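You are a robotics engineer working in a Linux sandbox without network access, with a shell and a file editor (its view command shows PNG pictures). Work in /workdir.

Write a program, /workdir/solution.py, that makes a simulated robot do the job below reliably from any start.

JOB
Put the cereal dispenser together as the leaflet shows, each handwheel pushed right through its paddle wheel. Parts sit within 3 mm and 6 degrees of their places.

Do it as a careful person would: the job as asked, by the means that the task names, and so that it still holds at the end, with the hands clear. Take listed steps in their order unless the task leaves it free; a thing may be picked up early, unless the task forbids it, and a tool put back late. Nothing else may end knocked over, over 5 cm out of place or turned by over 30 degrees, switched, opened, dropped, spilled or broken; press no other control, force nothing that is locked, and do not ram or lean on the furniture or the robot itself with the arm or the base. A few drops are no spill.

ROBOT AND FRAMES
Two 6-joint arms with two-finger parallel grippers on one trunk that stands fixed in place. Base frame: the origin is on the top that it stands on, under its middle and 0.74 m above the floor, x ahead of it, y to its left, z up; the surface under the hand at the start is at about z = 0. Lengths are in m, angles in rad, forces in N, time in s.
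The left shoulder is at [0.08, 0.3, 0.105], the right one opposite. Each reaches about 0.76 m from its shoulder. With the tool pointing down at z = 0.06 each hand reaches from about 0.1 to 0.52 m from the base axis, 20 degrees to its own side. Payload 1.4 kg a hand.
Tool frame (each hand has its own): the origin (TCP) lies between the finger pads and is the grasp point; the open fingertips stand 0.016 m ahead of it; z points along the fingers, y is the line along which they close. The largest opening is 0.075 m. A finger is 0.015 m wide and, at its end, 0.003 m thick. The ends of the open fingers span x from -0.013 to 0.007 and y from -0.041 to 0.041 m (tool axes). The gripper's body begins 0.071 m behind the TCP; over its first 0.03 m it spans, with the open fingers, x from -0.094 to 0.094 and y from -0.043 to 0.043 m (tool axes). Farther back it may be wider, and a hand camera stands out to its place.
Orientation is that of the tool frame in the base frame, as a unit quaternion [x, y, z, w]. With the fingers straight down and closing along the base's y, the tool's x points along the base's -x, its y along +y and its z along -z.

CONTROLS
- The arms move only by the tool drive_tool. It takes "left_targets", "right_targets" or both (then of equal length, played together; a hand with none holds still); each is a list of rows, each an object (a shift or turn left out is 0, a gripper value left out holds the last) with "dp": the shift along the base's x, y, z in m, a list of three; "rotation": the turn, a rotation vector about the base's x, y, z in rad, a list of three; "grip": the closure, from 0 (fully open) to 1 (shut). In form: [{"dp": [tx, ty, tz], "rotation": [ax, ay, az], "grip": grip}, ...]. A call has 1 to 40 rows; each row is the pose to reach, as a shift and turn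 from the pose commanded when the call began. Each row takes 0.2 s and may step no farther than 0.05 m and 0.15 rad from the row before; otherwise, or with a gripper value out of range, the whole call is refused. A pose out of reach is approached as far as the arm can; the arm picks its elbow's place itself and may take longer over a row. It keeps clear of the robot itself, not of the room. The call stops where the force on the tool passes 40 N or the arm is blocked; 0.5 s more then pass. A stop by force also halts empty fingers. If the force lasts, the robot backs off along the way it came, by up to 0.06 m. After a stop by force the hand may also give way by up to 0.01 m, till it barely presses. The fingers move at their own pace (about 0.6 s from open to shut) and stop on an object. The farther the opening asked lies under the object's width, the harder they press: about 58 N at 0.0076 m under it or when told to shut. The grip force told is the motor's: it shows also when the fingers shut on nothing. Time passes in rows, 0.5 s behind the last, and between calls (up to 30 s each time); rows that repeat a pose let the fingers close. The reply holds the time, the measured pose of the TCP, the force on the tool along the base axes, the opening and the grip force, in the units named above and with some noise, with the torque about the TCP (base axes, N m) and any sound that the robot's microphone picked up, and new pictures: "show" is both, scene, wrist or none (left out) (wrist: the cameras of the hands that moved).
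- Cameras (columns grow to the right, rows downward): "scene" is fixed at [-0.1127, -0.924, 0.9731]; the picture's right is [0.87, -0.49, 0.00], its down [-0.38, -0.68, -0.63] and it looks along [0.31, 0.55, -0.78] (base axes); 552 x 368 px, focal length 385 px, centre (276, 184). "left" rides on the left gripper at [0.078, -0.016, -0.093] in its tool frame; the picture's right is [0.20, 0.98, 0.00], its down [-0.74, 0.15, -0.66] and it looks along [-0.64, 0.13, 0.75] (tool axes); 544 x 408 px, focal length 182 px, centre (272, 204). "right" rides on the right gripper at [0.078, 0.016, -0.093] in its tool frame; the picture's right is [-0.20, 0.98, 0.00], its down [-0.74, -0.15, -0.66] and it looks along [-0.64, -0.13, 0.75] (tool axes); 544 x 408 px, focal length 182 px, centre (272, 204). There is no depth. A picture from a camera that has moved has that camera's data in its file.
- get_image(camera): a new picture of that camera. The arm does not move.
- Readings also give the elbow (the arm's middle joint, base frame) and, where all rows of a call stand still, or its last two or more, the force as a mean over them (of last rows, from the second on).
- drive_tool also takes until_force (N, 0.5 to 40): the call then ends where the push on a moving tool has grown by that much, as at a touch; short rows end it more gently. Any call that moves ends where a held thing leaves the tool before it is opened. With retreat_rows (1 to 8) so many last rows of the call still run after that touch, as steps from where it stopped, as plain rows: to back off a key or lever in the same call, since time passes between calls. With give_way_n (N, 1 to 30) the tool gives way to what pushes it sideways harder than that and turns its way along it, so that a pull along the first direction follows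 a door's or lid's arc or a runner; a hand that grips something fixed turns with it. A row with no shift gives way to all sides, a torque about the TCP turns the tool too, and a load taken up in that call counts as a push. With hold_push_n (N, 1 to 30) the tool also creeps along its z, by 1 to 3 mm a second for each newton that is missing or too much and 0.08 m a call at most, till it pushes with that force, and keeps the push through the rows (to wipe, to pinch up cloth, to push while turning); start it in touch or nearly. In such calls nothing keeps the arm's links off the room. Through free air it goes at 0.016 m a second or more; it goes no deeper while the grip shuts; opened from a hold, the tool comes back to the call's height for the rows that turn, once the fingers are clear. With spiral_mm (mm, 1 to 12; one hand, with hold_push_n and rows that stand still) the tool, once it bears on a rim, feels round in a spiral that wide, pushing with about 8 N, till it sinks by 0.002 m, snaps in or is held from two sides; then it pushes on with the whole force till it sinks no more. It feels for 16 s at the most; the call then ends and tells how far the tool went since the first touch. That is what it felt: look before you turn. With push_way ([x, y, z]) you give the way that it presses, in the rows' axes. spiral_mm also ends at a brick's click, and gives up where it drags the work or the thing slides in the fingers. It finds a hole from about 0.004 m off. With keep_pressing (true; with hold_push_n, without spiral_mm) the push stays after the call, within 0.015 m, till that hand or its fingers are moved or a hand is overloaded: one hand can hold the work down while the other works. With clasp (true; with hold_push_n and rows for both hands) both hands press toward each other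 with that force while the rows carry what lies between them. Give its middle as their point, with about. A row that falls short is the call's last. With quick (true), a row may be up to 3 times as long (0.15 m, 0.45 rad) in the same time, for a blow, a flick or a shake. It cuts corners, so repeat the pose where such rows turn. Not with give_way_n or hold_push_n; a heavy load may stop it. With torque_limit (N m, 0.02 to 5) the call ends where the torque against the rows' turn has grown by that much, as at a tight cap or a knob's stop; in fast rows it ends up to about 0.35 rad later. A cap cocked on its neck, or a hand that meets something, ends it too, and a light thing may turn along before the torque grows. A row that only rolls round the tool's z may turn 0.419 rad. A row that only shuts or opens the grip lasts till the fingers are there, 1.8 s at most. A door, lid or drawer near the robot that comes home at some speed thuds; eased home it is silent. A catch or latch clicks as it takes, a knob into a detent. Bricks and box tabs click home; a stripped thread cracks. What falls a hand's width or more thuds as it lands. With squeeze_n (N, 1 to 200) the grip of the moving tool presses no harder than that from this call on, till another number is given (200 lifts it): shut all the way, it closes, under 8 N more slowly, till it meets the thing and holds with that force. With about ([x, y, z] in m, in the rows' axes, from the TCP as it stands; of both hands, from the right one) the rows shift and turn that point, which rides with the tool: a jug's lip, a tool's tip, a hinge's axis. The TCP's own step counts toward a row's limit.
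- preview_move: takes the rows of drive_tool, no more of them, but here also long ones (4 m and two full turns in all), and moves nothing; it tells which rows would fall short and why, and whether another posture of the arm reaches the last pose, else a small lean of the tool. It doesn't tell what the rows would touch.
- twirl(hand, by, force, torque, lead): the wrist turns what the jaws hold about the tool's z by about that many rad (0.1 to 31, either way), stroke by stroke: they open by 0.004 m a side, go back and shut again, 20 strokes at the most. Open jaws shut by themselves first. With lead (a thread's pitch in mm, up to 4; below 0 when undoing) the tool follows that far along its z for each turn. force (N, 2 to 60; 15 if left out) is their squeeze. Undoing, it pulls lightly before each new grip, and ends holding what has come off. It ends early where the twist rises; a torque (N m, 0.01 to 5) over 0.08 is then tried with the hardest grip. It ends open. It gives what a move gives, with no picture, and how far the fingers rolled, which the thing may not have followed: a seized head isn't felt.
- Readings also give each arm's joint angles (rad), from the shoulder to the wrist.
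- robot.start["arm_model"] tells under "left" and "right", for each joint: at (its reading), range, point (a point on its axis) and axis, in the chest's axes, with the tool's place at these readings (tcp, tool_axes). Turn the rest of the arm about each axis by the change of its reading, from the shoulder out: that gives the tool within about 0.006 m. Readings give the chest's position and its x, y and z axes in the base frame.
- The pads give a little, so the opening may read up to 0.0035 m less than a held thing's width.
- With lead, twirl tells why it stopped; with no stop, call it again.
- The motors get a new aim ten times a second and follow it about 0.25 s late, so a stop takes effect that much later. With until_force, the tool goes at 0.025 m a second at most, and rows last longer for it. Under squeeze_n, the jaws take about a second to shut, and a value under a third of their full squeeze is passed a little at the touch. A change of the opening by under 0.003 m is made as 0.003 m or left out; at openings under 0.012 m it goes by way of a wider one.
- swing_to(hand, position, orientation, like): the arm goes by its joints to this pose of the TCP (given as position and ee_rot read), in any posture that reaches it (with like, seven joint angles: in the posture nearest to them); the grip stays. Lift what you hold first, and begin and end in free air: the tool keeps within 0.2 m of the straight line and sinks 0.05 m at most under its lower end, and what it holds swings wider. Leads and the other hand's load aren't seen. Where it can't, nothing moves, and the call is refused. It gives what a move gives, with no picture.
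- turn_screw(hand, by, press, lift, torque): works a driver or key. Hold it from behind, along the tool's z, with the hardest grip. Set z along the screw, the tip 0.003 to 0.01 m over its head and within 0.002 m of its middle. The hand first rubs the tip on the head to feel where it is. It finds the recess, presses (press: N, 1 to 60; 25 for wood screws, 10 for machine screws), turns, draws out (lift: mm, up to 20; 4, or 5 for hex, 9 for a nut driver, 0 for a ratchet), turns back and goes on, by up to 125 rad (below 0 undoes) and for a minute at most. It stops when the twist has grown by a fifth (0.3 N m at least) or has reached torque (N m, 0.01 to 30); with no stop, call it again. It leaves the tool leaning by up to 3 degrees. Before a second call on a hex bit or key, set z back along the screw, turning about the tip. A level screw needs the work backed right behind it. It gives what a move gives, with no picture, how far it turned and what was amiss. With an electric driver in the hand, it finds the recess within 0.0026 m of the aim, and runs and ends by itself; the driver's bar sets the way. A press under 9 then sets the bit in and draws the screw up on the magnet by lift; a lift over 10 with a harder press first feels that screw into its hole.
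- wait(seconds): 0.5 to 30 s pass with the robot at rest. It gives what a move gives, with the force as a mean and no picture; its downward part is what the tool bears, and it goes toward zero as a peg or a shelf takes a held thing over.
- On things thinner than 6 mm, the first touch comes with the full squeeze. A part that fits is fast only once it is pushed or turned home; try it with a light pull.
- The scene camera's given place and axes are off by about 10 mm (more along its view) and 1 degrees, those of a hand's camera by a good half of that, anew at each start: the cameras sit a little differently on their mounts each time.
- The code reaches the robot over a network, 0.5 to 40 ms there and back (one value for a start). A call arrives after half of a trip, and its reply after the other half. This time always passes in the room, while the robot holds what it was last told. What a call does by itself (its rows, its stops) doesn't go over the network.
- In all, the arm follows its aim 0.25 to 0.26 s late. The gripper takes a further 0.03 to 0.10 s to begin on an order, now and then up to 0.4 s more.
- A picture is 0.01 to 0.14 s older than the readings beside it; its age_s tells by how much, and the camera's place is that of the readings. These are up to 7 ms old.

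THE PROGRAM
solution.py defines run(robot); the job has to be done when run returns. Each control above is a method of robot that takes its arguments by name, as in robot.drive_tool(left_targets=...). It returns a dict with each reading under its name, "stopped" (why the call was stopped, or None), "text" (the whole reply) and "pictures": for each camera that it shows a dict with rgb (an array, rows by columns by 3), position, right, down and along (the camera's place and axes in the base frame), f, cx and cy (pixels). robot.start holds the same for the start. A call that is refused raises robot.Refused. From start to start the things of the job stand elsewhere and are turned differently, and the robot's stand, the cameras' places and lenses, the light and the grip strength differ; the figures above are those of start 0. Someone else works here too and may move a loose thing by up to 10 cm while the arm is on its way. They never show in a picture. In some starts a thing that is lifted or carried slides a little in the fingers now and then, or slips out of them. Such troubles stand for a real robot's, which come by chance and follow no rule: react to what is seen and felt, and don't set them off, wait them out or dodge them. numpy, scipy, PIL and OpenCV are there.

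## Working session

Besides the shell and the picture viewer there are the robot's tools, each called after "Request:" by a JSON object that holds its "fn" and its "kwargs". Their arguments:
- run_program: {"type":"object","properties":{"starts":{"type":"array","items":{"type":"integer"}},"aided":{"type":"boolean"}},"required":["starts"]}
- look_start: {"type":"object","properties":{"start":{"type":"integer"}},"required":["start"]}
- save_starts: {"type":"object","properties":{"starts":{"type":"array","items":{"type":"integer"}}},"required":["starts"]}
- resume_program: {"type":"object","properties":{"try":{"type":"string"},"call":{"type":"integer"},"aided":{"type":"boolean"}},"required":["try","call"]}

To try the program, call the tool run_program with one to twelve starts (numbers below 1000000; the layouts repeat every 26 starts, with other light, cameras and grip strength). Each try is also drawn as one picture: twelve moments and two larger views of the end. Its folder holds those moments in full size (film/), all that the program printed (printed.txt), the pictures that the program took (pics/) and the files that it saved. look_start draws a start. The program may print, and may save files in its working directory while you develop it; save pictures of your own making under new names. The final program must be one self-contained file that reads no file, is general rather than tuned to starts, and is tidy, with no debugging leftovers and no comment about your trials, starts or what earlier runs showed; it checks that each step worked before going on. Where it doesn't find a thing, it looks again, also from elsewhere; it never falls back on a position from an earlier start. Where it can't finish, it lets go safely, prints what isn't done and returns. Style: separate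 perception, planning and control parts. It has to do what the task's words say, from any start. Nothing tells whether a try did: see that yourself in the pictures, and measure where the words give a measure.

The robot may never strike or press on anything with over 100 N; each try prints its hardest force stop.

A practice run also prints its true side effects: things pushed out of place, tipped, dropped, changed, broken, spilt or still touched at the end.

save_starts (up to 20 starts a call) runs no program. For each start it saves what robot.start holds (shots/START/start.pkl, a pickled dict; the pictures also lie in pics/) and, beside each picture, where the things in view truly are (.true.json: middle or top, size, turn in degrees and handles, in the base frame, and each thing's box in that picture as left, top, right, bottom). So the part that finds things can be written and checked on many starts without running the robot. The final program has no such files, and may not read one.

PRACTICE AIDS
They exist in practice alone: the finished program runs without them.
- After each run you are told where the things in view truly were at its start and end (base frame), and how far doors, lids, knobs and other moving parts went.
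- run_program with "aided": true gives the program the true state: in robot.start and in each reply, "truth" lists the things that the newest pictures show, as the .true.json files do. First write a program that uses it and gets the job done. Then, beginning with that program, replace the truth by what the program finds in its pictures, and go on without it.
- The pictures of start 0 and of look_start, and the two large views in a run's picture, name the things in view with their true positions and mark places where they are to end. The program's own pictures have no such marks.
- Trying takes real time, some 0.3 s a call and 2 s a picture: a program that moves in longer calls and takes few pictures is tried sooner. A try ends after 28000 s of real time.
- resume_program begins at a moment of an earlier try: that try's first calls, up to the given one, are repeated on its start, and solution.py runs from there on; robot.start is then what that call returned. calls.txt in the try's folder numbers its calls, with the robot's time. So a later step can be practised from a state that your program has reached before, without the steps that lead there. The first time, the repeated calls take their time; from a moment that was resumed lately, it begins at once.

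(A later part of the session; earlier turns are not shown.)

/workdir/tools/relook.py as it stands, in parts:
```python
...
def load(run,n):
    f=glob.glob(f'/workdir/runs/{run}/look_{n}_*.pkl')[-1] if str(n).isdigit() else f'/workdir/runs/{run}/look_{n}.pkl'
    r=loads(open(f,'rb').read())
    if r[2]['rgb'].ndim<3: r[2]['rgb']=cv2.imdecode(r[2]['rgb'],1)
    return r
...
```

Request:
{"fn": "run_program", "kwargs": {"starts": [443,450,451,452,453,454,455,456,457,458,459,460], "aided": true}}

```text
start 443: the program ran to its end; ended at 2006 s after 853 calls; force stops 1, the hardest at 40 N; side effects: none; picture: runs/101_start443/film.png
truly, at the start (base frame, m): dispenser stand middle [0.255, -0.199, 0.065], turned -81.0 degrees; crumb tray middle [0.265, -0.661, 0.01], turned -3.0 degrees; dispenser bridge middle [0.281, 0.29, 0.006], turned -19.0 degrees; dispenser chute middle [0.133, 0.01, 0.033], turned -100.0 degrees; paddle wheel middle [0.296, 0.053, 0.019], turned -99.0 degrees; orange handwheel middle [0.217, 0.162, 0.017], turned -90.0 degrees; cereal hopper middle [0.394, 0.025, 0.065], turned -87.0 degrees; orange hopper lid middle [0.33, 0.142, 0.016], turned -90.0 degrees; dispenser chute middle [0.166, -0.41, 0.033], turned -77.0 degrees; paddle wheel middle [0.135, -0.484, 0.019], turned -95.0 degrees; green handwheel middle [0.217, -0.562, 0.017], turned -90.0 degrees; cereal hopper middle [0.431, -0.319, 0.065], turned -114.0 degrees; green hopper lid middle [0.403, -0.465, 0.016], turned -101.0 degrees; dispenser leaflet middle [0.584, 0.126, 0.133], turned -93.0 degrees
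truly, at the end (base frame, m): dispenser stand middle [0.258, -0.132, 0.065], turned -83.0 degrees; crumb tray middle [0.258, -0.133, 0.026], turned 97.0 degrees; dispenser bridge middle [0.258, -0.132, 0.116], turned -83.0 degrees; dispenser chute middle [0.251, -0.072, 0.139], turned -83.0 degrees; orange handwheel middle [0.238, -0.074, 0.157], turned -82.0 degrees; cereal hopper middle [0.459, 0.132, 0.066], turned -2.0 degrees; orange hopper lid middle [0.251, -0.075, 0.187], turned -169.0 degrees; dispenser chute middle [0.266, -0.192, 0.139], turned -83.0 degrees; paddle wheel middle [0.266, -0.192, 0.157], turned -83.0 degrees; green handwheel middle [0.252, -0.193, 0.157], turned -85.0 degrees; cereal hopper middle [0.266, -0.191, 0.231], turned -83.0 degrees; green hopper lid middle [0.403, -0.465, 0.016], turned -101.0 degrees
Not done, or not in its place: orange lid, green lid.

start 450: the program ran to its end; ended at 1183 s after 545 calls; force stops 0; side effects: none; picture: runs/101_start450/film.png
truly, at the start (base frame, m): dispenser stand middle [0.225, -0.204, 0.065], turned -80.0 degrees; crumb tray middle [0.18, -0.703, 0.01], turned 20.0 degrees; dispenser bridge middle [0.275, 0.309, 0.006], turned 0.0 degrees; dispenser chute middle [0.155, 0.004, 0.033], turned -85.0 degrees; paddle wheel middle [0.215, 0.094, 0.019], turned -67.0 degrees; orange handwheel middle [0.217, 0.162, 0.017], turned -90.0 degrees; cereal hopper middle [0.327, 0.021, 0.065], turned -87.0 degrees; orange hopper lid middle [0.391, 0.161, 0.016], turned -86.0 degrees; dispenser chute middle [0.25, -0.412, 0.033], turned -81.0 degrees; paddle wheel middle [0.15, -0.454, 0.019], turned -109.0 degrees; green handwheel middle [0.217, -0.562, 0.017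], turned -90.0 degrees; cereal hopper middle [0.442, -0.292, 0.065], turned -96.0 degrees; green hopper lid middle [0.379, -0.55, 0.016], turned -71.0 degrees; dispenser leaflet middle [0.589, 0.156, 0.133], turned -96.0 degrees
truly, at the end (base frame, m): dispenser stand middle [0.298, -0.182, 0.065], turned -79.0 degrees; crumb tray middle [0.297, -0.183, 0.026], turned -79.0 degrees; dispenser bridge middle [0.298, -0.182, 0.116], turned 101.0 degrees; dispenser chute middle [0.286, -0.123, 0.139], turned -78.0 degrees; paddle wheel middle [0.286, -0.123, 0.157], turned -78.0 degrees; orange handwheel middle [0.276, -0.125, 0.157], turned -84.0 degrees; cereal hopper middle [0.286, -0.123, 0.231], turned -78.0 degrees; orange hopper lid middle [0.286, -0.122, 0.305], turned -78.0 degrees; dispenser chute middle [0.309, -0.24, 0.139], turned -78.0 degrees; paddle wheel middle [0.309, -0.24, 0.157], turned -77.0 degrees; green handwheel middle [0.299, -0.242, 0.157], turned -77.0 degrees; cereal hopper middle [0.31, -0.24, 0.231], turned -168.0 degrees; green hopper lid middle [0.31, -0.239, 0.305], turned 12.0 degrees
The dispenser is put together.

start 451: the program ran to its end; ended at 1265 s after 568 calls; force stops 0; side effects: none; picture: runs/101_start451/film.png
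truly, at the start (base frame, m): dispenser stand middle [0.276, -0.305, 0.065], turned -83.0 degrees; crumb tray middle [0.268, -0.764, 0.01], turned -4.0 degrees; dispenser bridge middle [0.261, 0.179, 0.006], turned -10.0 degrees; dispenser chute middle [0.126, -0.081, 0.033], turned -122.0 degrees; paddle wheel middle [0.243, -0.068, 0.019], turned -78.0 degrees; orange handwheel middle [0.217, 0.062, 0.017], turned -90.0 degrees; cereal hopper middle [0.338, -0.093, 0.065], turned -89.0 degrees; orange hopper lid middle [0.342, 0.032, 0.016], turned -90.0 degrees; dispenser chute middle [0.123, -0.519, 0.033], turned -70.0 degrees; paddle wheel middle [0.129, -0.612, 0.019], turned -95.0 degrees; green handwheel middle [0.217, -0.662, 0.017], turned -90.0 degrees; cereal hopper middle [0.325, -0.515, 0.065], turned -90.0 degrees; green hopper lid middle [0.326, -0.645, 0.016], turned -88.0 degrees; dispenser leaflet middle [0.601, 0.101, 0.133], turned -91.0 degrees; card deck middle [0.585, 0.62, 0.01], turned -83.0 degrees
truly, at the end (base frame, m): dispenser stand middle [0.33, -0.344, 0.065], turned -81.0 degrees; crumb tray middle [0.329, -0.344, 0.026], turned -81.0 degrees; dispenser bridge middle [0.33, -0.344, 0.116], turned -81.0 degrees; dispenser chute middle [0.32, -0.284, 0.139], turned 99.0 degrees; paddle wheel middle [0.321, -0.284, 0.157], turned -81.0 degrees; orange handwheel middle [0.31, -0.285, 0.157], turned -82.0 degrees; cereal hopper middle [0.32, -0.284, 0.231], turned -81.0 degrees; orange hopper lid middle [0.32, -0.284, 0.305], turned -171.0 degrees; dispenser chute middle [0.339, -0.403, 0.139], turned 98.0 degrees; paddle wheel middle [0.339, -0.403, 0.157], turned -81.0 degrees; green handwheel middle [0.328, -0.405, 0.157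], turned -82.0 degrees; cereal hopper middle [0.339, -0.403, 0.231], turned -81.0 degrees; green hopper lid middle [0.34, -0.403, 0.305], turned -81.0 degrees
The dispenser is put together.

start 452: the program ran to its end; ended at 1040 s after 486 calls; force stops 0; side effects: none; picture: runs/101_start452/film.png
truly, at the start (base frame, m): dispenser stand middle [0.281, -0.296, 0.065], turned -99.0 degrees; crumb tray middle [0.199, -0.778, 0.01], turned 1.0 degrees; dispenser bridge middle [0.236, 0.173, 0.006], turned -8.0 degrees; dispenser chute middle [0.205, -0.094, 0.033], turned -95.0 degrees; paddle wheel middle [0.174, -0.014, 0.019], turned -92.0 degrees; orange handwheel middle [0.217, 0.062, 0.017], turned -90.0 degrees; cereal hopper middle [0.332, -0.08, 0.065], turned -87.0 degrees; orange hopper lid middle [0.347, 0.04, 0.016], turned -86.0 degrees; dispenser chute middle [0.112, -0.474, 0.033], turned -74.0 degrees; paddle wheel middle [0.156, -0.579, 0.019], turned -93.0 degrees; green handwheel middle [0.217, -0.662, 0.017], turned -90.0 degrees; cereal hopper middle [0.347, -0.515, 0.065], turned -90.0 degrees; green hopper lid middle [0.361, -0.64, 0.016], turned -96.0 degrees; dispenser leaflet middle [0.586, 0.094, 0.133], turned -93.0 degrees; card deck middle [0.585, 0.62, 0.01], turned -83.0 degrees
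truly, at the end (base frame, m): dispenser stand middle [0.302, -0.301, 0.065], turned -91.0 degrees; crumb tray middle [0.301, -0.301, 0.026], turned 89.0 degrees; dispenser bridge middle [0.303, -0.3, 0.116], turned -91.0 degrees; dispenser chute middle [0.304, -0.24, 0.139], turned -91.0 degrees; orange handwheel middle [0.293, -0.24, 0.157], turned -96.0 degrees; cereal hopper middle [0.304, -0.241, 0.231], turned -91.0 degrees; orange hopper lid middle [0.304, -0.242, 0.305], turned -91.0 degrees; dispenser chute middle [0.302, -0.359, 0.139], turned 89.0 degrees; green handwheel middle [0.291, -0.359, 0.157], turned -92.0 degrees; cereal hopper middle [0.302, -0.359, 0.231], turned -91.0 degrees; green hopper lid middle [0.301, -0.36, 0.305], turned -91.0 degrees
The dispenser is put together.

start 453: the program ran to its end; ended at 1241 s after 582 calls; force stops 0; side effects: none; picture: runs/101_start453/film.png
truly, at the start (base frame, m): dispenser stand middle [0.212, -0.204, 0.065], turned -95.0 degrees; crumb tray middle [0.162, -0.656, 0.01], turned -2.0 degrees; dispenser bridge middle [0.286, 0.292, 0.006], turned -21.0 degrees; dispenser chute middle [0.166, -0.004, 0.033], turned -111.0 degrees; paddle wheel middle [0.279, 0.014, 0.019], turned -100.0 degrees; orange handwheel middle [0.217, 0.162, 0.017], turned -90.0 degrees; cereal hopper middle [0.414, -0.05, 0.065], turned -89.0 degrees; orange hopper lid middle [0.381, 0.12, 0.016], turned -116.0 degrees; dispenser chute middle [0.123, -0.422, 0.033], turned -109.0 degrees; paddle wheel middle [0.219, -0.49, 0.019], turned -93.0 degrees; green handwheel middle [0.217, -0.562, 0.017], turned -90.0 degrees; cereal hopper middle [0.437, -0.297, 0.065], turned -84.0 degrees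; green hopper lid middle [0.342, -0.445, 0.016], turned -57.0 degrees; dispenser leaflet middle [0.588, 0.128, 0.133], turned -89.0 degrees
truly, at the end (base frame, m): dispenser stand middle [0.281, -0.19, 0.065], turned -94.0 degrees; crumb tray middle [0.28, -0.19, 0.026], turned 86.0 degrees; dispenser bridge middle [0.282, -0.19, 0.116], turned -94.0 degrees; dispenser chute middle [0.286, -0.129, 0.139], turned -95.0 degrees; paddle wheel middle [0.285, -0.129, 0.157], turned -95.0 degrees; orange handwheel middle [0.275, -0.128, 0.157], turned 91.0 degrees; cereal hopper middle [0.286, -0.129, 0.231], turned 175.0 degrees; orange hopper lid middle [0.286, -0.128, 0.305], turned -95.0 degrees; dispenser chute middle [0.278, -0.249, 0.139], turned -94.0 degrees; green handwheel middle [0.267, -0.248, 0.157], turned -95.0 degrees; cereal hopper middle [0.278, -0.249, 0.231], turned -94.0 degrees; green hopper lid middle [0.278, -0.249, 0.305], turned -4.0 degrees
The dispenser is put together.

start 454: the program ran to its end; ended at 1104 s after 496 calls; force stops 0; side effects: none; picture: runs/101_start454/film.png
truly, at the start (base frame, m): dispenser stand middle [0.275, -0.195, 0.065], turned -81.0 degrees; crumb tray middle [0.16, -0.705, 0.01], turned -32.0 degrees; dispenser bridge middle [0.297, 0.307, 0.006], turned 11.0 degrees; dispenser chute middle [0.2, 0.01, 0.033], turned -92.0 degrees; paddle wheel middle [0.102, 0.061, 0.019], turned -82.0 degrees; orange handwheel middle [0.217, 0.162, 0.017], turned -90.0 degrees; cereal hopper middle [0.325, 0.015, 0.065], turned -90.0 degrees; orange hopper lid middle [0.348, 0.152, 0.016], turned -108.0 degrees; dispenser chute middle [0.138, -0.383, 0.033], turned -76.0 degrees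; paddle wheel middle [0.161, -0.467, 0.019], turned -95.0 degrees; green handwheel middle [0.217, -0.562, 0.017], turned -90.0 degrees; cereal hopper middle [0.325, -0.418, 0.065], turned -95.0 degrees; green hopper lid middle [0.361, -0.536, 0.016], turned -94.0 degrees; dispenser leaflet middle [0.599, 0.146, 0.133], turned -87.0 degrees
truly, at the end (base frame, m): dispenser stand middle [0.312, -0.212, 0.065], turned -84.0 degrees; crumb tray middle [0.311, -0.212, 0.026], turned 96.0 degrees; dispenser bridge middle [0.312, -0.213, 0.116], turned 96.0 degrees; dispenser chute middle [0.307, -0.153, 0.139], turned -85.0 degrees; paddle wheel middle [0.306, -0.154, 0.157], turned 95.0 degrees; orange handwheel middle [0.296, -0.154, 0.157], turned -90.0 degrees; cereal hopper middle [0.307, -0.153, 0.231], turned -85.0 degrees; orange hopper lid middle [0.307, -0.154, 0.305], turned -85.0 degrees; dispenser chute middle [0.318, -0.273, 0.139], turned -84.0 degrees; green handwheel middle [0.306, -0.274, 0.157], turned -85.0 degrees; cereal hopper middle [0.318, -0.273, 0.231], turned -85.0 degrees; green hopper lid middle [0.318, -0.272, 0.305], turned -85.0 degrees
The dispenser is put together.

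start 455: the program ran to its end; ended at 1033 s after 486 calls; force stops 0; side effects: none; picture: runs/101_start455/film.png
truly, at the start (base frame, m): dispenser stand middle [0.272, -0.201, 0.065], turned -77.0 degrees; crumb tray middle [0.195, -0.693, 0.01], turned 15.0 degrees; dispenser bridge middle [0.312, 0.284, 0.006], turned 0.0 degrees; dispenser chute middle [0.192, -0.001, 0.033], turned -91.0 degrees; paddle wheel middle [0.114, 0.021, 0.019], turned -63.0 degrees; orange handwheel middle [0.217, 0.162, 0.017], turned -90.0 degrees; cereal hopper middle [0.33, 0.021, 0.065], turned -99.0 degrees; orange hopper lid middle [0.337, 0.154, 0.016], turned -98.0 degrees; dispenser chute middle [0.167, -0.409, 0.033], turned -102.0 degrees; paddle wheel middle [0.192, -0.501, 0.019], turned -101.0 degrees; green handwheel middle [0.217, -0.562, 0.017], turned -90.0 degrees; cereal hopper middle [0.334, -0.431, 0.065], turned -90.0 degrees; green hopper lid middle [0.406, -0.557, 0.016], turned -110.0 degrees; dispenser leaflet middle [0.599, 0.208, 0.133], turned -87.0 degrees
truly, at the end (base frame, m): dispenser stand middle [0.291, -0.2, 0.065], turned -78.0 degrees; crumb tray middle [0.29, -0.201, 0.026], turned 102.0 degrees; dispenser bridge middle [0.291, -0.199, 0.116], turned -77.0 degrees; dispenser chute middle [0.278, -0.14, 0.139], turned -77.0 degrees; paddle wheel middle [0.279, -0.141, 0.157], turned -77.0 degrees; orange handwheel middle [0.268, -0.143, 0.157], turned -83.0 degrees; cereal hopper middle [0.278, -0.14, 0.231], turned -77.0 degrees; orange hopper lid middle [0.279, -0.14, 0.305], turned -77.0 degrees; dispenser chute middle [0.305, -0.258, 0.139], turned -78.0 degrees; paddle wheel middle [0.306,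 -0.259, 0.157], turned -78.0 degrees; green handwheel middle [0.295, -0.261, 0.157], turned -77.0 degrees; cereal hopper middle [0.305, -0.258, 0.231], turned -79.0 degrees; green hopper lid middle [0.306, -0.258, 0.305], turned -79.0 degrees
The dispenser is put together.

start 456: the program ran to its end; ended at 1086 s after 512 calls; force stops 0; side effects: none; picture: runs/101_start456/film.png
truly, at the start (base frame, m): dispenser stand middle [0.256, -0.302, 0.065], turned -97.0 degrees; crumb tray middle [0.29, -0.78, 0.01], turned 13.0 degrees; dispenser bridge middle [0.293, 0.2, 0.006], turned 19.0 degrees; dispenser chute middle [0.153, -0.095, 0.033], turned -83.0 degrees; paddle wheel middle [0.22, 0.0, 0.019], turned -86.0 degrees; orange handwheel middle [0.217, 0.062, 0.017], turned -90.0 degrees; cereal hopper middle [0.401, -0.102, 0.065], turned -86.0 degrees; orange hopper lid middle [0.333, 0.043, 0.016], turned -77.0 degrees; dispenser chute middle [0.115, -0.431, 0.033], turned -91.0 degrees; paddle wheel middle [0.258, -0.496, 0.019], turned -82.0 degrees; green handwheel middle [0.217, -0.662, 0.017], turned -90.0 degrees; cereal hopper middle [0.435, -0.452, 0.065], turned -126.0 degrees; green hopper lid middle [0.366, -0.614, 0.016], turned -70.0 degrees; dispenser leaflet middle [0.591, 0.09, 0.133], turned -85.0 degrees; card deck middle [0.585, 0.62, 0.01], turned -83.0 degrees
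truly, at the end (base frame, m): dispenser stand middle [0.307, -0.226, 0.065], turned -98.0 degrees; crumb tray middle [0.306, -0.227, 0.026], turned -98.0 degrees; dispenser bridge middle [0.307, -0.226, 0.116], turned 82.0 degrees; dispenser chute middle [0.316, -0.166, 0.139], turned -98.0 degrees; orange handwheel middle [0.305, -0.165, 0.157], turned -104.0 degrees; cereal hopper middle [0.316, -0.166, 0.231], turned -98.0 degrees; orange hopper lid middle [0.316, -0.167, 0.305], turned -98.0 degrees; dispenser chute middle [0.299, -0.286, 0.139], turned -97.0 degrees; paddle wheel middle [0.299, -0.285, 0.157], turned -97.0 degrees; green handwheel middle [0.288, -0.284, 0.157], turned -98.0 degrees; cereal hopper middle [0.299, -0.286, 0.231], turned -97.0 degrees; green hopper lid middle [0.299, -0.285, 0.305], turned -7.0 degrees
The dispenser is put together.

start 457: the program ran to its end; ended at 1082 s after 507 calls; force stops 0; side effects: none; picture: runs/101_start457/film.png
truly, at the start (base frame, m): dispenser stand middle [0.241, -0.302, 0.065], turned -87.0 degrees; crumb tray middle [0.219, -0.791, 0.01], turned 17.0 degrees; dispenser bridge middle [0.255, 0.199, 0.006], turned 3.0 degrees; dispenser chute middle [0.144, -0.09, 0.033], turned -100.0 degrees; paddle wheel middle [0.252, -0.041, 0.019], turned -105.0 degrees; orange handwheel middle [0.217, 0.062, 0.017], turned -90.0 degrees; cereal hopper middle [0.426, -0.166, 0.065], turned -89.0 degrees; orange hopper lid middle [0.386, -0.01, 0.016], turned -123.0 degrees; dispenser chute middle [0.289, -0.491, 0.033], turned -93.0 degrees; paddle wheel middle [0.111, -0.585, 0.019], turned -107.0 degrees; green handwheel middle [0.217, -0.662, 0.017], turned -90.0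 degrees; cereal hopper middle [0.413, -0.464, 0.065], turned -117.0 degrees; green hopper lid middle [0.411, -0.632, 0.016], turned -83.0 degrees; dispenser leaflet middle [0.604, 0.043, 0.133], turned -88.0 degrees; card deck middle [0.585, 0.62, 0.01], turned -83.0 degrees
truly, at the end (base frame, m): dispenser stand middle [0.292, -0.286, 0.065], turned -92.0 degrees; crumb tray middle [0.291, -0.285, 0.026], turned 88.0 degrees; dispenser bridge middle [0.293, -0.286, 0.116], turned 89.0 degrees; dispenser chute middle [0.294, -0.226, 0.139], turned -92.0 degrees; paddle wheel middle [0.294, -0.226, 0.157], turned -92.0 degrees; orange handwheel middle [0.284, -0.226, 0.157], turned -97.0 degrees; cereal hopper middle [0.295, -0.227, 0.231], turned 178.0 degrees; orange hopper lid middle [0.295, -0.226, 0.305], turned -92.0 degrees; dispenser chute middle [0.291, -0.346, 0.139], turned -92.0 degrees; paddle wheel middle [0.292, -0.346, 0.157], turned -91.0 degrees; green handwheel middle [0.28, -0.346, 0.157], turned -91.0 degrees; cereal hopper middle [0.291, -0.347, 0.231], turned -92.0 degrees; green hopper lid middle [0.292, -0.347, 0.305], turned -92.0 degrees
The dispenser is put together.

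start 458: the program ran to its end; ended at 1050 s after 509 calls; force stops 0; side effects: none; picture: runs/101_start458/film.png
truly, at the start (base frame, m): dispenser stand middle [0.225, -0.295, 0.065], turned -86.0 degrees; crumb tray middle [0.225, -0.808, 0.01], turned 8.0 degrees; dispenser bridge middle [0.238, 0.2, 0.006], turned 3.0 degrees; dispenser chute middle [0.272, -0.103, 0.033], turned -92.0 degrees; paddle wheel middle [0.197, -0.038, 0.019], turned -80.0 degrees; orange handwheel middle [0.217, 0.062, 0.017], turned -90.0 degrees; cereal hopper middle [0.4, -0.1, 0.065], turned -113.0 degrees; orange hopper lid middle [0.371, 0.04, 0.016], turned -77.0 degrees; dispenser chute middle [0.141, -0.502, 0.033], turned -70.0 degrees; paddle wheel middle [0.234, -0.588, 0.019], turned -90.0 degrees; green handwheel middle [0.217, -0.662, 0.017], turned -90.0 degrees; cereal hopper middle [0.387, -0.436, 0.065], turned -87.0 degrees; green hopper lid middle [0.352, -0.657, 0.016], turned -81.0 degrees; dispenser leaflet middle [0.593, 0.032, 0.133], turned -92.0 degrees; card deck middle [0.585, 0.62, 0.01], turned -83.0 degrees
truly, at the end (base frame, m): dispenser stand middle [0.316, -0.322, 0.065], turned -90.0 degrees; crumb tray middle [0.315, -0.323, 0.026], turned 90.0 degrees; dispenser bridge middle [0.316, -0.322, 0.116], turned -90.0 degrees; dispenser chute middle [0.316, -0.262, 0.139], turned -91.0 degrees; paddle wheel middle [0.316, -0.262, 0.157], turned -91.0 degrees; orange handwheel middle [0.305, -0.262, 0.157], turned -96.0 degrees; cereal hopper middle [0.316, -0.262, 0.231], turned -91.0 degrees; orange hopper lid middle [0.317, -0.263, 0.305], turned -91.0 degrees; dispenser chute middle [0.316, -0.382,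 0.139], turned -89.0 degrees; paddle wheel middle [0.315, -0.382, 0.157], turned -89.0 degrees; green handwheel middle [0.305, -0.382, 0.157], turned -90.0 degrees; cereal hopper middle [0.316, -0.382, 0.231], turned -90.0 degrees; green hopper lid middle [0.316, -0.383, 0.305], turned 0.0 degrees
The dispenser is put together.

start 459: the program ran to its end; ended at 1002 s after 479 calls; force stops 0; side effects: none; picture: runs/101_start459/film.png
truly, at the start (base frame, m): dispenser stand middle [0.241, -0.305, 0.065], turned -94.0 degrees; crumb tray middle [0.187, -0.758, 0.01], turned -3.0 degrees; dispenser bridge middle [0.313, 0.204, 0.006], turned 2.0 degrees; dispenser chute middle [0.144, -0.101, 0.033], turned -69.0 degrees; paddle wheel middle [0.225, -0.007, 0.019], turned -90.0 degrees; orange handwheel middle [0.217, 0.062, 0.017], turned -90.0 degrees; cereal hopper middle [0.352, -0.071, 0.065], turned -88.0 degrees; orange hopper lid middle [0.343, 0.048, 0.016], turned -86.0 degrees; dispenser chute middle [0.113, -0.444, 0.033], turned -111.0 degrees; paddle wheel middle [0.185, -0.576, 0.019], turned -91.0 degrees; green handwheel middle [0.217, -0.662, 0.017], turned -90.0 degrees; cereal hopper middle [0.393, -0.513, 0.065], turned -63.0 degrees; green hopper lid middle [0.384, -0.661, 0.016], turned -102.0 degrees; dispenser leaflet middle [0.585, 0.127, 0.133], turned -87.0 degrees; card deck middle [0.585, 0.62, 0.01], turned -83.0 degrees
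truly, at the end (base frame, m): dispenser stand middle [0.321, -0.277, 0.065], turned -89.0 degrees; crumb tray middle [0.32, -0.278, 0.026], turned -89.0 degrees; dispenser bridge middle [0.321, -0.277, 0.116], turned 91.0 degrees; dispenser chute middle [0.32, -0.216, 0.139], turned -88.0 degrees; paddle wheel middle [0.319, -0.216, 0.157], turned -88.0 degrees; orange handwheel middle [0.309, -0.216, 0.157], turned -94.0 degrees; cereal hopper middle [0.32, -0.216, 0.231], turned -178.0 degrees; orange hopper lid middle [0.32, -0.216, 0.305], turned -88.0 degrees; dispenser chute middle [0.322, -0.337, 0.139], turned -88.0 degrees; paddle wheel middle [0.322, -0.336, 0.157], turned -88.0 degrees; green handwheel middle [0.312, -0.337, 0.157], turned -89.0 degrees; cereal hopper middle [0.322, -0.337, 0.231], turned 2.0 degrees; green hopper lid middle [0.322, -0.336, 0.305], turned -88.0 degrees
The dispenser is put together.

start 460: the program ran to its end; ended at 1132 s after 516 calls; force stops 1, the hardest at 40 N; side effects: none; picture: runs/101_start460/film.png
truly, at the start (base frame, m): dispenser stand middle [0.203, -0.202, 0.065], turned -98.0 degrees; crumb tray middle [0.317, -0.671, 0.01], turned 14.0 degrees; dispenser bridge middle [0.301, 0.292, 0.006], turned -8.0 degrees; dispenser chute middle [0.216, 0.002, 0.033], turned -92.0 degrees; paddle wheel middle [0.266, 0.076, 0.019], turned -74.0 degrees; orange handwheel middle [0.217, 0.162, 0.017], turned -90.0 degrees; cereal hopper middle [0.371, -0.081, 0.065], turned -100.0 degrees; orange hopper lid middle [0.383, 0.119, 0.016], turned -78.0 degrees; dispenser chute middle [0.214, -0.409, 0.033], turned -102.0 degrees; paddle wheel middle [0.109, -0.444, 0.019],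 turned -113.0 degrees; green handwheel middle [0.217, -0.562, 0.017], turned -90.0 degrees; cereal hopper middle [0.41, -0.338, 0.065], turned -88.0 degrees; green hopper lid middle [0.343, -0.516, 0.016], turned -58.0 degrees; dispenser leaflet middle [0.59, 0.103, 0.133], turned -95.0 degrees
truly, at the end (base frame, m): dispenser stand middle [0.289, -0.217, 0.065], turned -99.0 degrees; crumb tray middle [0.288, -0.217, 0.026], turned -99.0 degrees; dispenser bridge middle [0.289, -0.216, 0.116], turned -99.0 degrees; dispenser chute middle [0.298, -0.157, 0.139], turned -97.0 degrees; paddle wheel middle [0.298, -0.157, 0.157], turned -98.0 degrees; orange handwheel middle [0.288, -0.155, 0.157], turned 88.0 degrees; cereal hopper middle [0.298, -0.156, 0.231], turned -98.0 degrees; orange hopper lid middle [0.298, -0.156, 0.305], turned -98.0 degrees; dispenser chute middle [0.28, -0.275, 0.139], turned -98.0 degrees; paddle wheel middle [0.28, -0.275, 0.157], turned -98.0 degrees; green handwheel middle [0.27, -0.274, 0.157], turned -99.0 degrees; cereal hopper middle [0.28, -0.276, 0.231], turned -97.0 degrees; green hopper lid middle [0.28, -0.276, 0.305], turned -7.0 degrees
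The dispenser is put together.
```

```bash
cd /workdir; export OMP_NUM_THREADS=1 OPENBLAS_NUM_THREADS=1; tools/sm 101 | cut -c1-250; grep -n "TROUBLE\|MOVE\|DONE\|STOP\|TEXT" runs/101_start443/log.txt | tail -32 | cut -c1-200; cat runs/101_*/log.txt | grep "travel err" | awk '{print $5,$6}' | sort -n | awk '{a[$2]=a[$2]" "$1; n[$2]++} END{for(k in a){split(a[k],v," "); print k,n[k],v[int(n[k]*0.5)],v[int(n[k]*0.9)],v[int(n[k]*0.99)],v[n[k]-2],v[n[k]-1],v[n[k]]}}'
```

```text
== 101_start443 853  2006 
 st>R trR brL chL chR pwR pwR ohL ghR hoL hoR 
  !380 the hopper has moved
  !442 the hopper does not go in
  !466 the right arm stopped in row 12 (right hand): the force on the tool passed its limit at 40 N (the re
  hoR olL 
  !509 the place for the orange lid does not show x3
  ol>L olR 
  !577 the orange lid is not in its place
  !662 the orange lid is not where it was x4
  !849 the hands find no way to put the orange lid in
  END tr1.0 br0.0 ch0.6/0.76 ch0.8 pawh120.5 pawh0.8 orha2.6 grha3.2 ho119.5/1.38 ho0.9 orli118.0/9.00 grli421.0/9.00
Not done, or not in its place: orange lid, green lid.
== 101_start450 545  1183 
 st>R trR ch>R br>L brR chR chR pwR pwR ohL ghR hoR hoR 
  !410 the right arm does not reach there
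  hoR ol>L olR glR FIN
  END tr1.4 br0.0 ch0.5 ch1.0 pawh0.5 pawh1.0 orha0.5 grha0.9 ho0.5 ho1.1 orli1.2 grli2.0
The dispenser is put together.
== 101_start451 568  1265 
 ho>R st>R trR brR 
  !179 the bridge does not go in
  brR chR chR pwR pwR ohR ghR hoR hoR olR glR FIN
  END tr1.0 br0.0 ch0.9 ch0.4 pawh0.9 pawh0.4 orha1.4 grha1.3 ho0.9 ho0.4 orli0.9 grli0.6
The dispenser is put together.
== 101_start452 486  1039 
 st>R trR brR chR chR 
  !149 the chute has moved
  chR pw>R pwR pwR ohL ghR hoR hoR olR glR FIN
  END tr1.0 br1.4 ch1.3 ch2.2 pawh118.0 pawh2.2 orha0.8 grha1.8 ho1.0 ho2.2 orli1.4 grli1.0
The dispenser is put together.
== 101_start453 582  1241 
 st>R trR br>L brR 
  !179 the bridge does not go in x2
  brR chR chR pwR pwR ohL ghR hoR ho>R hoR olR glR FIN
  END tr1.0 br1.0 ch1.4 ch1.4 pawh1.1 pawh0.9 orha1.4 grha1.2 ho1.4 ho1.4 orli2.3 grli1.4
The dispenser is put together.
== 101_start454 496  1103 
 st>L trR br>L brR chR chR pwR pwR ohL ghR hoR hoR olR 
  !410 the right arm stopped in row 9 (right hand): the held thing left the tool; the commanded pose is now
  olR glR FIN
  END tr1.0 br1.0 ch1.4 ch1.4 pawh1.7 pawh1.4 orha0.7 grha2.4 ho1.4 ho1.4 orli2.1 grli0.4
The dispenser is put together.
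== 101_start455 486  1032 
 st>R trR br>L brR chR chR pw>R pwR pwR ohL ghR hoR hoR olR glR FIN
  END tr1.4 br1.0 ch1.4 ch1.6 pawh0.5 pawh2.5 orha0.6 grha1.5 ho1.4 ho1.6 orli1.4 grli2.6
The dispenser is put together.
== 101_start456 512  1086 
 ho>R st>R st>R trR brR chR chR pwR pw>R pwR ohL ghR hoR hoR olR glR FIN
  END tr1.4 br0.0 ch0.9 ch0.6 pawh0.6 pawh0.6 orha0.3 grha0.5 ho0.9 ho0.6 orli0.8 grli0.6
The dispenser is put together.
== 101_start457 507  1082 
 st>R trR br>L brR chR chR pwR pwR ohL ghR hoR ho>R hoR olR glR FIN
  END tr1.4 br1.0 ch0.1 ch1.1 pawh0.1 pawh2.1 orha0.3 grha0.5 ho1.3 ho1.5 orli0.9 grli2.3
The dispenser is put together.
== 101_start458 509  1050 
 ho>R st>R trR br>L brR chR chR 
  !200 the chute has moved
  chR pw>R pwR pwR ohL ghR hoR hoR olR glR FIN
  END tr1.4 br0.0 ch0.0 ch0.0 pawh0.0 pawh1.0 orha0.8 grha0.8 ho0.0 ho0.0 orli1.4 grli1.0
The dispenser is put together.
== 101_start459 479  1001 
 st>R trR br>L brR chR chR pwR pwR ohL ghR hoR hoR olR glR FIN
  END tr1.4 br0.0 ch1.0 ch0.0 pawh1.3 pawh1.0 orha1.4 grha0.3 ho1.0 ho0.0 orli1.0 grli1.0
The dispenser is put together.
== 101_start460 516  1132 
 ho>R st>R trR 
  !75 the right arm stopped in row 15 (right hand): the force on the tool passed its limit at 40 N (the re
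  trR br>L brR chR chR pwR pwR ohL ghR hoR ho>R hoR olR glR FIN
  END tr1.0 br1.0 ch0.9 ch1.3 pawh0.9 pawh1.3 orha1.2 grha0.8 ho1.8 ho0.4 orli1.8 grli0.4
The dispenser is put together.
398:289   595 MOVE green handwheel right 2.3 seat [-69.   2. 124.  41.  61. -68.] [ 22. -36. 123.  59.  84.  19.] plan 0s
452:325   668   DONE green handwheel [ 0.  -0.2 -0.   0.   2.3  0.3] T [ 60.3  -9.4 157. ] yaw 0 tilt 91 z [0.139, 0.175] bel [-0. -1.  1.] st [0.258, -0.132]
454:325   668 MOVE hopper left 1.4 seat [ 32.   2. 113.  24.  58. -33.] [ 61.  -1.  78.  53.  75. -13.] plan 0s
540:377   783   DONE hopper [ 0.5  0.1 -0.3 -0.2 -0.2  0.3] T [-59.4   0.2 231. ] yaw 0 tilt 0 z [0.166, 0.296] bel [0. 1. 0.] st [0.258, -0.132]
542:377   783 MOVE hopper right 2.0 seat [-17.  29.  74.  66.  40. -78.] [ 23. -33. 100.  63. 101.   9.] plan 0s
546:380   794 TROUBLE the hopper has moved T [207.1 209.3  65. ] yaw -30 tilt 0 z [0.0, 0.13] bel [ 2. -1.  1.] st [0.258, -0.132]
551:383   797 MOVE hopper right 1.3 seat [  0.   8. 107.  15. 106.  14.] [ 23. -33. 100.  63. 101.   9.] plan 1s
650:442   936 TROUBLE the hopper does not go in T [ 61.    4.6 237. ] yaw 0 tilt 1 z [0.171, 0.304] bel [-0. -3. 12.] st [0.258, -0.132]
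655:445   936 MOVE hopper right 1.9 seat [ 23. -33.  96.  64. 100.   9.] [ 23. -34. 101.  61. 100.   9.] plan 0s
692:466   986   TEXT stopped in row 12 (right hand): the force on the tool passed its limit at 40 N (the readings are from after the stop); the commanded pose is now the measured one stops so far: 1, 
693:466   986 TROUBLE the right arm stopped in row 12 (right hand): the force on the tool passed its limit at 40 N (the readings are from after the stop); the commanded pose is now the measured one T 
698:469   986 MOVE hopper right 3.6 seat [ 20. -34. 100.  59.  97.   7.] [ 24. -36. 101.  61. 102.  10.] plan 0s
744:495  1046   DONE hopper [-0.3  0.5 -0.6 -0.2 -0.3 -0.3] T [ 59.5   0.8 231. ] yaw 0 tilt 0 z [0.166, 0.296] bel [-0.  1. -0.] st [0.258, -0.132]
746:495  1046 MOVE orange lid left 3.8 seat [ 45.  -5. 140.  15. 132.  50.] [58.  5. 64. 59. 84. -4.] plan 0s
761:509  1072 TROUBLE the place for the orange lid does not show T [-98.7   8.1 341. ] yaw -89 tilt 1 z [0.323, 0.359] bel [ 0.  2. -0.] st [0.258, -0.132]
766:512  1072 MOVE orange lid left 2.5 seat [53.  6. 52. 71. 80. -7.] [58.  5. 64. 59. 84. -5.] plan 0s
769:514  1075 TROUBLE the place for the orange lid does not show T [-98.7   8.1 343. ] yaw -90 tilt 1 z [0.326, 0.361] bel [-1.  1.  2.] st [0.258, -0.132]
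774:517  1075 MOVE orange lid left 4.4 seat [54.  6. 52. 72. 80. -7.] [58.  5. 64. 59. 84. -5.] plan 0s
777:519  1077 TROUBLE the place for the orange lid does not show T [-98.7   8.1 344. ] yaw -90 tilt 1 z [0.326, 0.361] bel [-1.  1. -0.] st [0.258, -0.132]
782:522  1077 MOVE orange lid left 7.7 [0.14 0.1 ] [54.  6. 52. 72. 80. -7.] [ 94. -32. 157.  26. 134.  52.] plan 2s
792:532  1097   DONE orange lid  T [-238.3  -94.7   16. ] yaw -55 tilt 0 z [0.0, 0.032] bel [-1. -1. -1.] st [0.258, -0.132]
794:532  1097 MOVE orange lid right 2.4 seat [ 79.   4. 135. -10.  93.   3.] [ 53. -15.  82.  63. 100.   8.] plan 1s
853:577  1202 TROUBLE the orange lid is not in its place T [-57.4  -0.  187. ] yaw -86 tilt 9 z [0.161, 0.212] bel [ -2.   2. 119.] st [0.258, -0.132]
950:659  1466 MOVE orange lid right 8.6 [ 0.26 -0.42] [  4.  21. 111.  42.  60.  99.] [-56.  18. 116.  64.  67.  45.] plan 6s
954:662  1477 TROUBLE the orange lid is not where it was T [-57.4  -0.  187. ] yaw -86 tilt 9 z [0.161, 0.212] bel [ 107.  132. -171.] st [0.258, -0.132]
993:697  1575 MOVE orange lid right 17.2 [ 0.28 -0.38] [-51.   3. 161. -34.  38.  55.] [ -5. -49. 153.  35.  95. -58.] plan 11s
997:700  1587 TROUBLE the orange lid is not where it was T [-57.4  -0.  187. ] yaw -86 tilt 9 z [0.161, 0.212] bel [ 329.   64. -171.] st [0.258, -0.132]
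1009:708  1604 MOVE orange lid right 3.3 seat [ -7.  43.  74.  26. 128.  41.] [ 36. -10.  77.  69.  63. -20.] plan 2s
1013:711  1614 TROUBLE the orange lid is not where it was T [-57.4  -0.  187. ] yaw -86 tilt 9 z [0.161, 0.212] bel [ 431.  268. -170.] st [0.258, -0.132]
1072:765  1772 MOVE orange lid right 3.8 seat [ -5.  44.  72.  35. 133.  52.] [ 36. -10.  77.  69.  63. -20.] plan 2s
1076:768  1782 TROUBLE the orange lid is not where it was T [-57.4  -0.  187. ] yaw -86 tilt 9 z [0.161, 0.212] bel [ 415.  256. -170.] st [0.258, -0.132]
1161:849  1997 STOPPING the hands find no way to put the orange lid in
True 410 3 5 9 10 12 13
False 1000 4 8 11 14 14 15
```

```bash
cd /workdir; export OMP_NUM_THREADS=1 OPENBLAS_NUM_THREADS=1; cat > tools/track.py <<'E'
"""track.py run name from to : the truth of things by name at each look"""
exec(open('/workdir/tools/relook.py').read().split("if __name__")[0])
run=sys.argv[1]; last=None
for n in sorted(set(int(f.split('/')[-1].split('_')[1]) for f in glob.glob(f'/workdir/runs/{run}/look_*_*.pkl'))):
    if int(sys.argv[3])<=n<=int(sys.argv[4]):
        W,cam,pic,watched,T=load(run,n)
        s=[(t['centre'],t['tilt']) for t in T or [] if sys.argv[2] in t.get('name','') and 'tilt' in t and ('lid' in sys.argv[2] or 'lid' not in t['name'])]
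        if s!=last: print(n,cam,s)
        last=s
E
python3 tools/track.py 101_start443 hopper 377 512 | cut -c1-200; sed -n '590,700p' runs/101_start443/log.txt | cut -c1-170 | grep -v "misfit@1[01]"
```

```text
377 left [([0.251, -0.073, 0.231], 0), ([0.431, -0.319, 0.065], 0)]
380 right [([0.251, -0.073, 0.231], 0), ([0.491, -0.312, 0.065], 0)]
381 scene [([0.251, -0.073, 0.231], 0), ([0.511, -0.311, 0.065], 0)]
392 right [([0.251, -0.073, 0.231], 0), ([0.505, -0.312, 0.073], 2)]
394 scene [([0.251, -0.073, 0.231], 0), ([0.382, -0.227, 0.303], 16)]
397 right [([0.251, -0.073, 0.231], 0), ([0.266, -0.203, 0.258], 2)]
401 right [([0.251, -0.073, 0.231], 0), ([0.266, -0.192, 0.239], 0)]
403 right [([0.251, -0.073, 0.231], 0), ([0.268, -0.192, 0.238], 0)]
408 right [([0.251, -0.073, 0.231], 0), ([0.272, -0.192, 0.237], 1)]
413 right [([0.251, -0.073, 0.231], 0), ([0.27, -0.192, 0.24], 0)]
418 right [([0.251, -0.073, 0.231], 0), ([0.27, -0.191, 0.237], 1)]
423 right [([0.251, -0.073, 0.231], 0), ([0.269, -0.193, 0.24], 0)]
425 right [([0.251, -0.073, 0.231], 0), ([0.268, -0.192, 0.239], 0)]
430 right [([0.251, -0.073, 0.231], 0), ([0.27, -0.187, 0.237], 1)]
435 right [([0.251, -0.073, 0.231], 0), ([0.269, -0.192, 0.24], 0)]
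440 right [([0.251, -0.073, 0.231], 0), ([0.27, -0.192, 0.237], 1)]
443 right [([0.251, -0.073, 0.231], 0), ([0.268, -0.192, 0.247], 0)]
447 right [([0.251, -0.073, 0.231], 0), ([0.271, -0.202, 0.264], 0)]
451 right [([0.251, -0.073, 0.231], 0), ([0.267, -0.191, 0.24], 0)]
456 right [([0.251, -0.073, 0.231], 0), ([0.269, -0.188, 0.237], 2)]
463 right [([0.251, -0.073, 0.231], 0), ([0.267, -0.192, 0.242], 0)]
467 right [([0.309, -0.066, 0.231], 51), ([0.274, -0.194, 0.243], 1)]
468 right [([0.47, 0.069, 0.092], 137), ([0.274, -0.195, 0.243], 1)]
469 scene [([0.403, 0.136, 0.064], 79), ([0.274, -0.195, 0.243], 1)]
471 right [([0.402, 0.144, 0.055], 88), ([0.262, -0.208, 0.261], 3)]
477 right [([0.402, 0.144, 0.055], 88), ([0.265, -0.192, 0.242], 1)]
482 right [([0.402, 0.144, 0.055], 88), ([0.268, -0.195, 0.237], 0)]
485 right [([0.402, 0.144, 0.055], 88), ([0.268, -0.191, 0.237], 1)]
487 right [([0.402, 0.144, 0.055], 88), ([0.266, -0.192, 0.237], 1)]
492 right [([0.402, 0.144, 0.055], 88), ([0.266, -0.191, 0.231], 0)]
495 left [([0.266, -0.191, 0.231], 0)]
497 left [([0.402, 0.144, 0.055], 88), ([0.266, -0.191, 0.231], 0)]
499 left [([0.404, 0.143, 0.055], 88), ([0.266, -0.191, 0.231], 0)]
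504 left [([0.42, 0.138, 0.062], 89), ([0.266, -0.191, 0.231], 0)]
506 scene [([0.459, 0.132, 0.066], 90), ([0.266, -0.191, 0.231], 0)]
411   858   glide err [-0.7  1.3 -0.5] [-0.   0.   0.6] F [0.2, -2.0, -3.1]
412   860   glide err [0.7 0.  0.4] [-0.1  0.  -0. ] F [-0.2, -0.3, -3.4]
413   860  look right  ho 0.56/262
414   864   glide err [-0.3 -1.5  5.4] [ 0.7 -1.2 -0.2] F [-0.1, -2.6, -0.4]
414   864    misfit@2 2.0 6.5 [ 0.3  1.9  6.   1.3  0.5 -0.2]
415   867   circle 11 F [-1.2, -2.2, -2.4]
415   867    misfit@2 2.6 5.9 [-1.   2.   5.5  1.2  0.5  0.5]
416   871   circle 17 F [-1.6, -3.3, -2.7]
416   871    misfit@2 4.8 5.5 [-3.8  2.2  5.1  1.   1.   0.5]
417   877   circle 22 F [-0.4, 0.6, 3.4]
418   877  look right  ho 0.57/261
418   877    misfit@2 3.1 6.1 [-0.9  2.7  5.7  1.1  0.8 -0.6]
418   877    misfit@0 3.1 8.1 [-0.9  2.7  7.7  1.1  0.8 -0.6]
419   879   glide err [-0.8 -0.4 -1. ] [ 0.5 -0.1 -0. ] F [-0.3, -2.1, -4.3]
420   881   glide err [ 0.2  0.5 -0. ] [ 0.2 -0.   0.3] F [1.1, -2.2, -4.1]
421   884   glide err [-0.1 -1.3 -0. ] [-0.1 -0.  -0.3] F [-0.4, -0.7, -3.8]
422   886   glide err [ 0.3 -1.   0.1] [-0.   0.1 -0.2] F [0.0, -0.9, -1.9]
423   886  look right  ho 0.55/261
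424   889   glide err [ 0.1 -0.1 -0.6] [-0.1  0.1 -0.2] F [-0.9, -1.7, -5.6]
425   889  look right  ho 0.55/261
426   892   glide err [-2.7 -1.7  5.4] [ 0.3 -0.7 -0.2] F [-1.5, 0.3, 1.3]
426   892    misfit@2 2.6 5.9 [-1.   2.3  5.7  0.7  0.2 -0.2]
427   896   circle 11 F [-0.9, -3.1, 0.1]
427   896    misfit@2 4.3 5.7 [-1.3  3.5  5.4  1.  -0.3  0.9]
428   900   circle 17 F [-1.5, -2.3, -0.7]
428   900    misfit@2 4.0 5.7 [-0.4  3.9  5.4  1.1  0.2  0.2]
429   906   circle 22 F [-1.1, 1.3, 1.8]
430   906  look right  ho 0.57/260
430   906    misfit@2 6.1 6.2 [-5.3  2.5  5.8  0.5  1.   0.3]
430   906    misfit@0 6.1 8.2 [-5.3  2.5  7.8  0.5  1.   0.3]
431   908   glide err [-0.3  0.2 -0.8] [-0.   0.3 -0. ] F [-1.6, 1.1, -1.8]
432   910   glide err [1.  0.6 0.6] [ 0.3  0.  -0.3] F [-0.3, 1.8, 0.0]
433   913   glide err [0.4 0.2 0.2] [ 0.1 -0.2 -0.2] F [1.6, 0.7, -0.4]
434   915   glide err [ 0.1 -0.1 -0.1] [-0.  -0.1  0.1] F [-1.4, 1.8, -2.9]
435   915  look right  ho 0.57/260
436   918   glide err [-1.6 -0.8  6.2] [ 0.4 -1.  -0.1] F [-0.3, -0.9, 1.7]
436   918    misfit@2 3.8 6.9 [ 2.5  2.7  6.6  1.1  0.2 -0.1]
437   922   circle 11 F [-2.3, -1.0, 0.2]
437   922    misfit@2 4.9 6.6 [ 1.9  3.7  6.3  1.2 -0.   1.2]
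438   926   circle 17 F [-0.6, -0.4, -2.6]
438   926    misfit@2 5.7 6.3 [1.8 5.  5.9 1.1 0.5 0.6]
439   932   circle 22 F [-0.2, 0.3, 1.0]
440   932  look right  ho 0.56/260
440   932    misfit@2 3.8 6.1 [-0.6  3.7  5.7  0.7  1.   0. ]
440   932    misfit@0 3.8 8.1 [-0.6  3.7  7.7  0.7  1.   0. ]
441   934   glide err [-0.4 -0.2 -0.9] [0.  0.1 0.1] F [-0.3, -0.5, -2.0]
442   936   glide err [ 1.  -0.5  0. ] [ 0.2 -0.3 -0. ] F [-0.4, 2.7, -2.4]
442   936 TROUBLE the hopper does not go in T [ 61.    4.6 237. ] yaw 0 tilt 1 z [0.171, 0.304] bel [-0. -3. 12.] st [0.258, -0.132]
443   936  look right  ho 0.55/259
444   936  look right  ho 0.56/259
445   936  look scene 
445   936 CHECKPOINT 
445   936 MOVE hopper right 1.9 seat [ 23. -33.  96.  64. 100.   9.] [ 23. -34. 101.  61. 100.   9.] plan 0s
446   938   travel err 1 False
447   938  look right  !st 0.00/0 ho 0.56/261
448   940   travel err 2 True
449   943   glide err [ 0.3 -0.9  1.1] [-0.1  0.  -0.2] F [1.0, 0.9, 0.9]
450   946   glide err [0.5 0.6 0.3] [-0.2 -0.2  0.1] F [-0.6, 1.5, -4.1]
451   946  look right  ho 0.56/259
452   949   glide err [-0.4 -0.2  3.9] [ 0.8 -0.5 -0.1] F [-1.5, 2.8, 1.1]
452   949    misfit@2 3.3 4.9 [-1.3  3.   4.6  0.7  0.7 -0.1]
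453   952   circle 11 F [-0.4, -1.5, 0.3]
453   952    misfit@2 5.3 5.0 [-3.3  3.2  4.8  0.7  0.5  1. ]
454   956   circle 17 F [-0.5, -1.0, -0.9]
454   956    misfit@2 4.8 5.0 [-3.2  3.   4.7  0.8  0.4  0.6]
455   962   circle 22 F [-2.0, 1.9, -0.7]
456   962  look right  ho 0.57/260
456   962    misfit@2 6.0 6.5 [-4.9  3.1  6.   0.9  1.4 -0.3]
456   962    misfit@0 6.0 8.5 [-4.9  3.1  8.   0.9  1.4 -0.3]
457   964   glide err [-0.3  1.1 -0.4] [0.1 0.  0.3] F [1.6, -0.9, -1.3]
458   967   glide err [ 2.   0.6 -1.5] [ 0.4  0.1 -0.2] F [1.7, 0.0, -1.3]
459   969   glide err [-0.5  0.3  0. ] [-0.   0.2  0.3] F [0.4, -0.1, -1.5]
460   972   glide err [-1.  -0.   0.1] [-0.3  0.1  0.1] F [1.8, -2.0, -1.0]
461   974   glide err [ 0.9 -0.   0.7] [-0.1 -0.1 -0.3] F [0.2, 0.6, -2.5]
462   977   glide err [-0.5  0.4  1.6] [ 0.2 -0.4 -0.1] F [1.1, 0.1, -0.5]
463   977  look right  ho 0.56/259
464   980   glide err [-0.6 -1.4  4.9] [ 0.3 -1.2 -0.4] F [-0.2, 0.6, 1.1]
464   980    misfit@2 6.7 5.5 [ 0.8  6.4  5.2  1.3  0.1 -0.4]
465   983   circle 11 F [-0.1, -1.5, -1.9]
465   983    misfit@2 7.4 5.2 [-1.   7.   4.9  1.   0.1  0.6]
466   986   TEXT stopped in row 12 (right hand): the force on the tool passed its limit at 40 N (the readings are from after the stop); the commanded pose is now the meas
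466   986 TROUBLE the right arm stopped in row 12 (right hand): the force on the tool passed its limit at 40 N (the readings are from after the stop); the commanded pose 
467   986  look right  ho 0.46/228
468   986  look right  ho 0.52/228
469   986  look scene 
469   986 CHECKPOINT 
469   986 MOVE hopper right 3.6 seat [ 20. -34. 100.  59.  97.   7.] [ 24. -36. 101.  61. 102.  10.] plan 0s
470   988   travel err 9 False
471   988  look right  !st 0.00/0 ho 0.62/232
```

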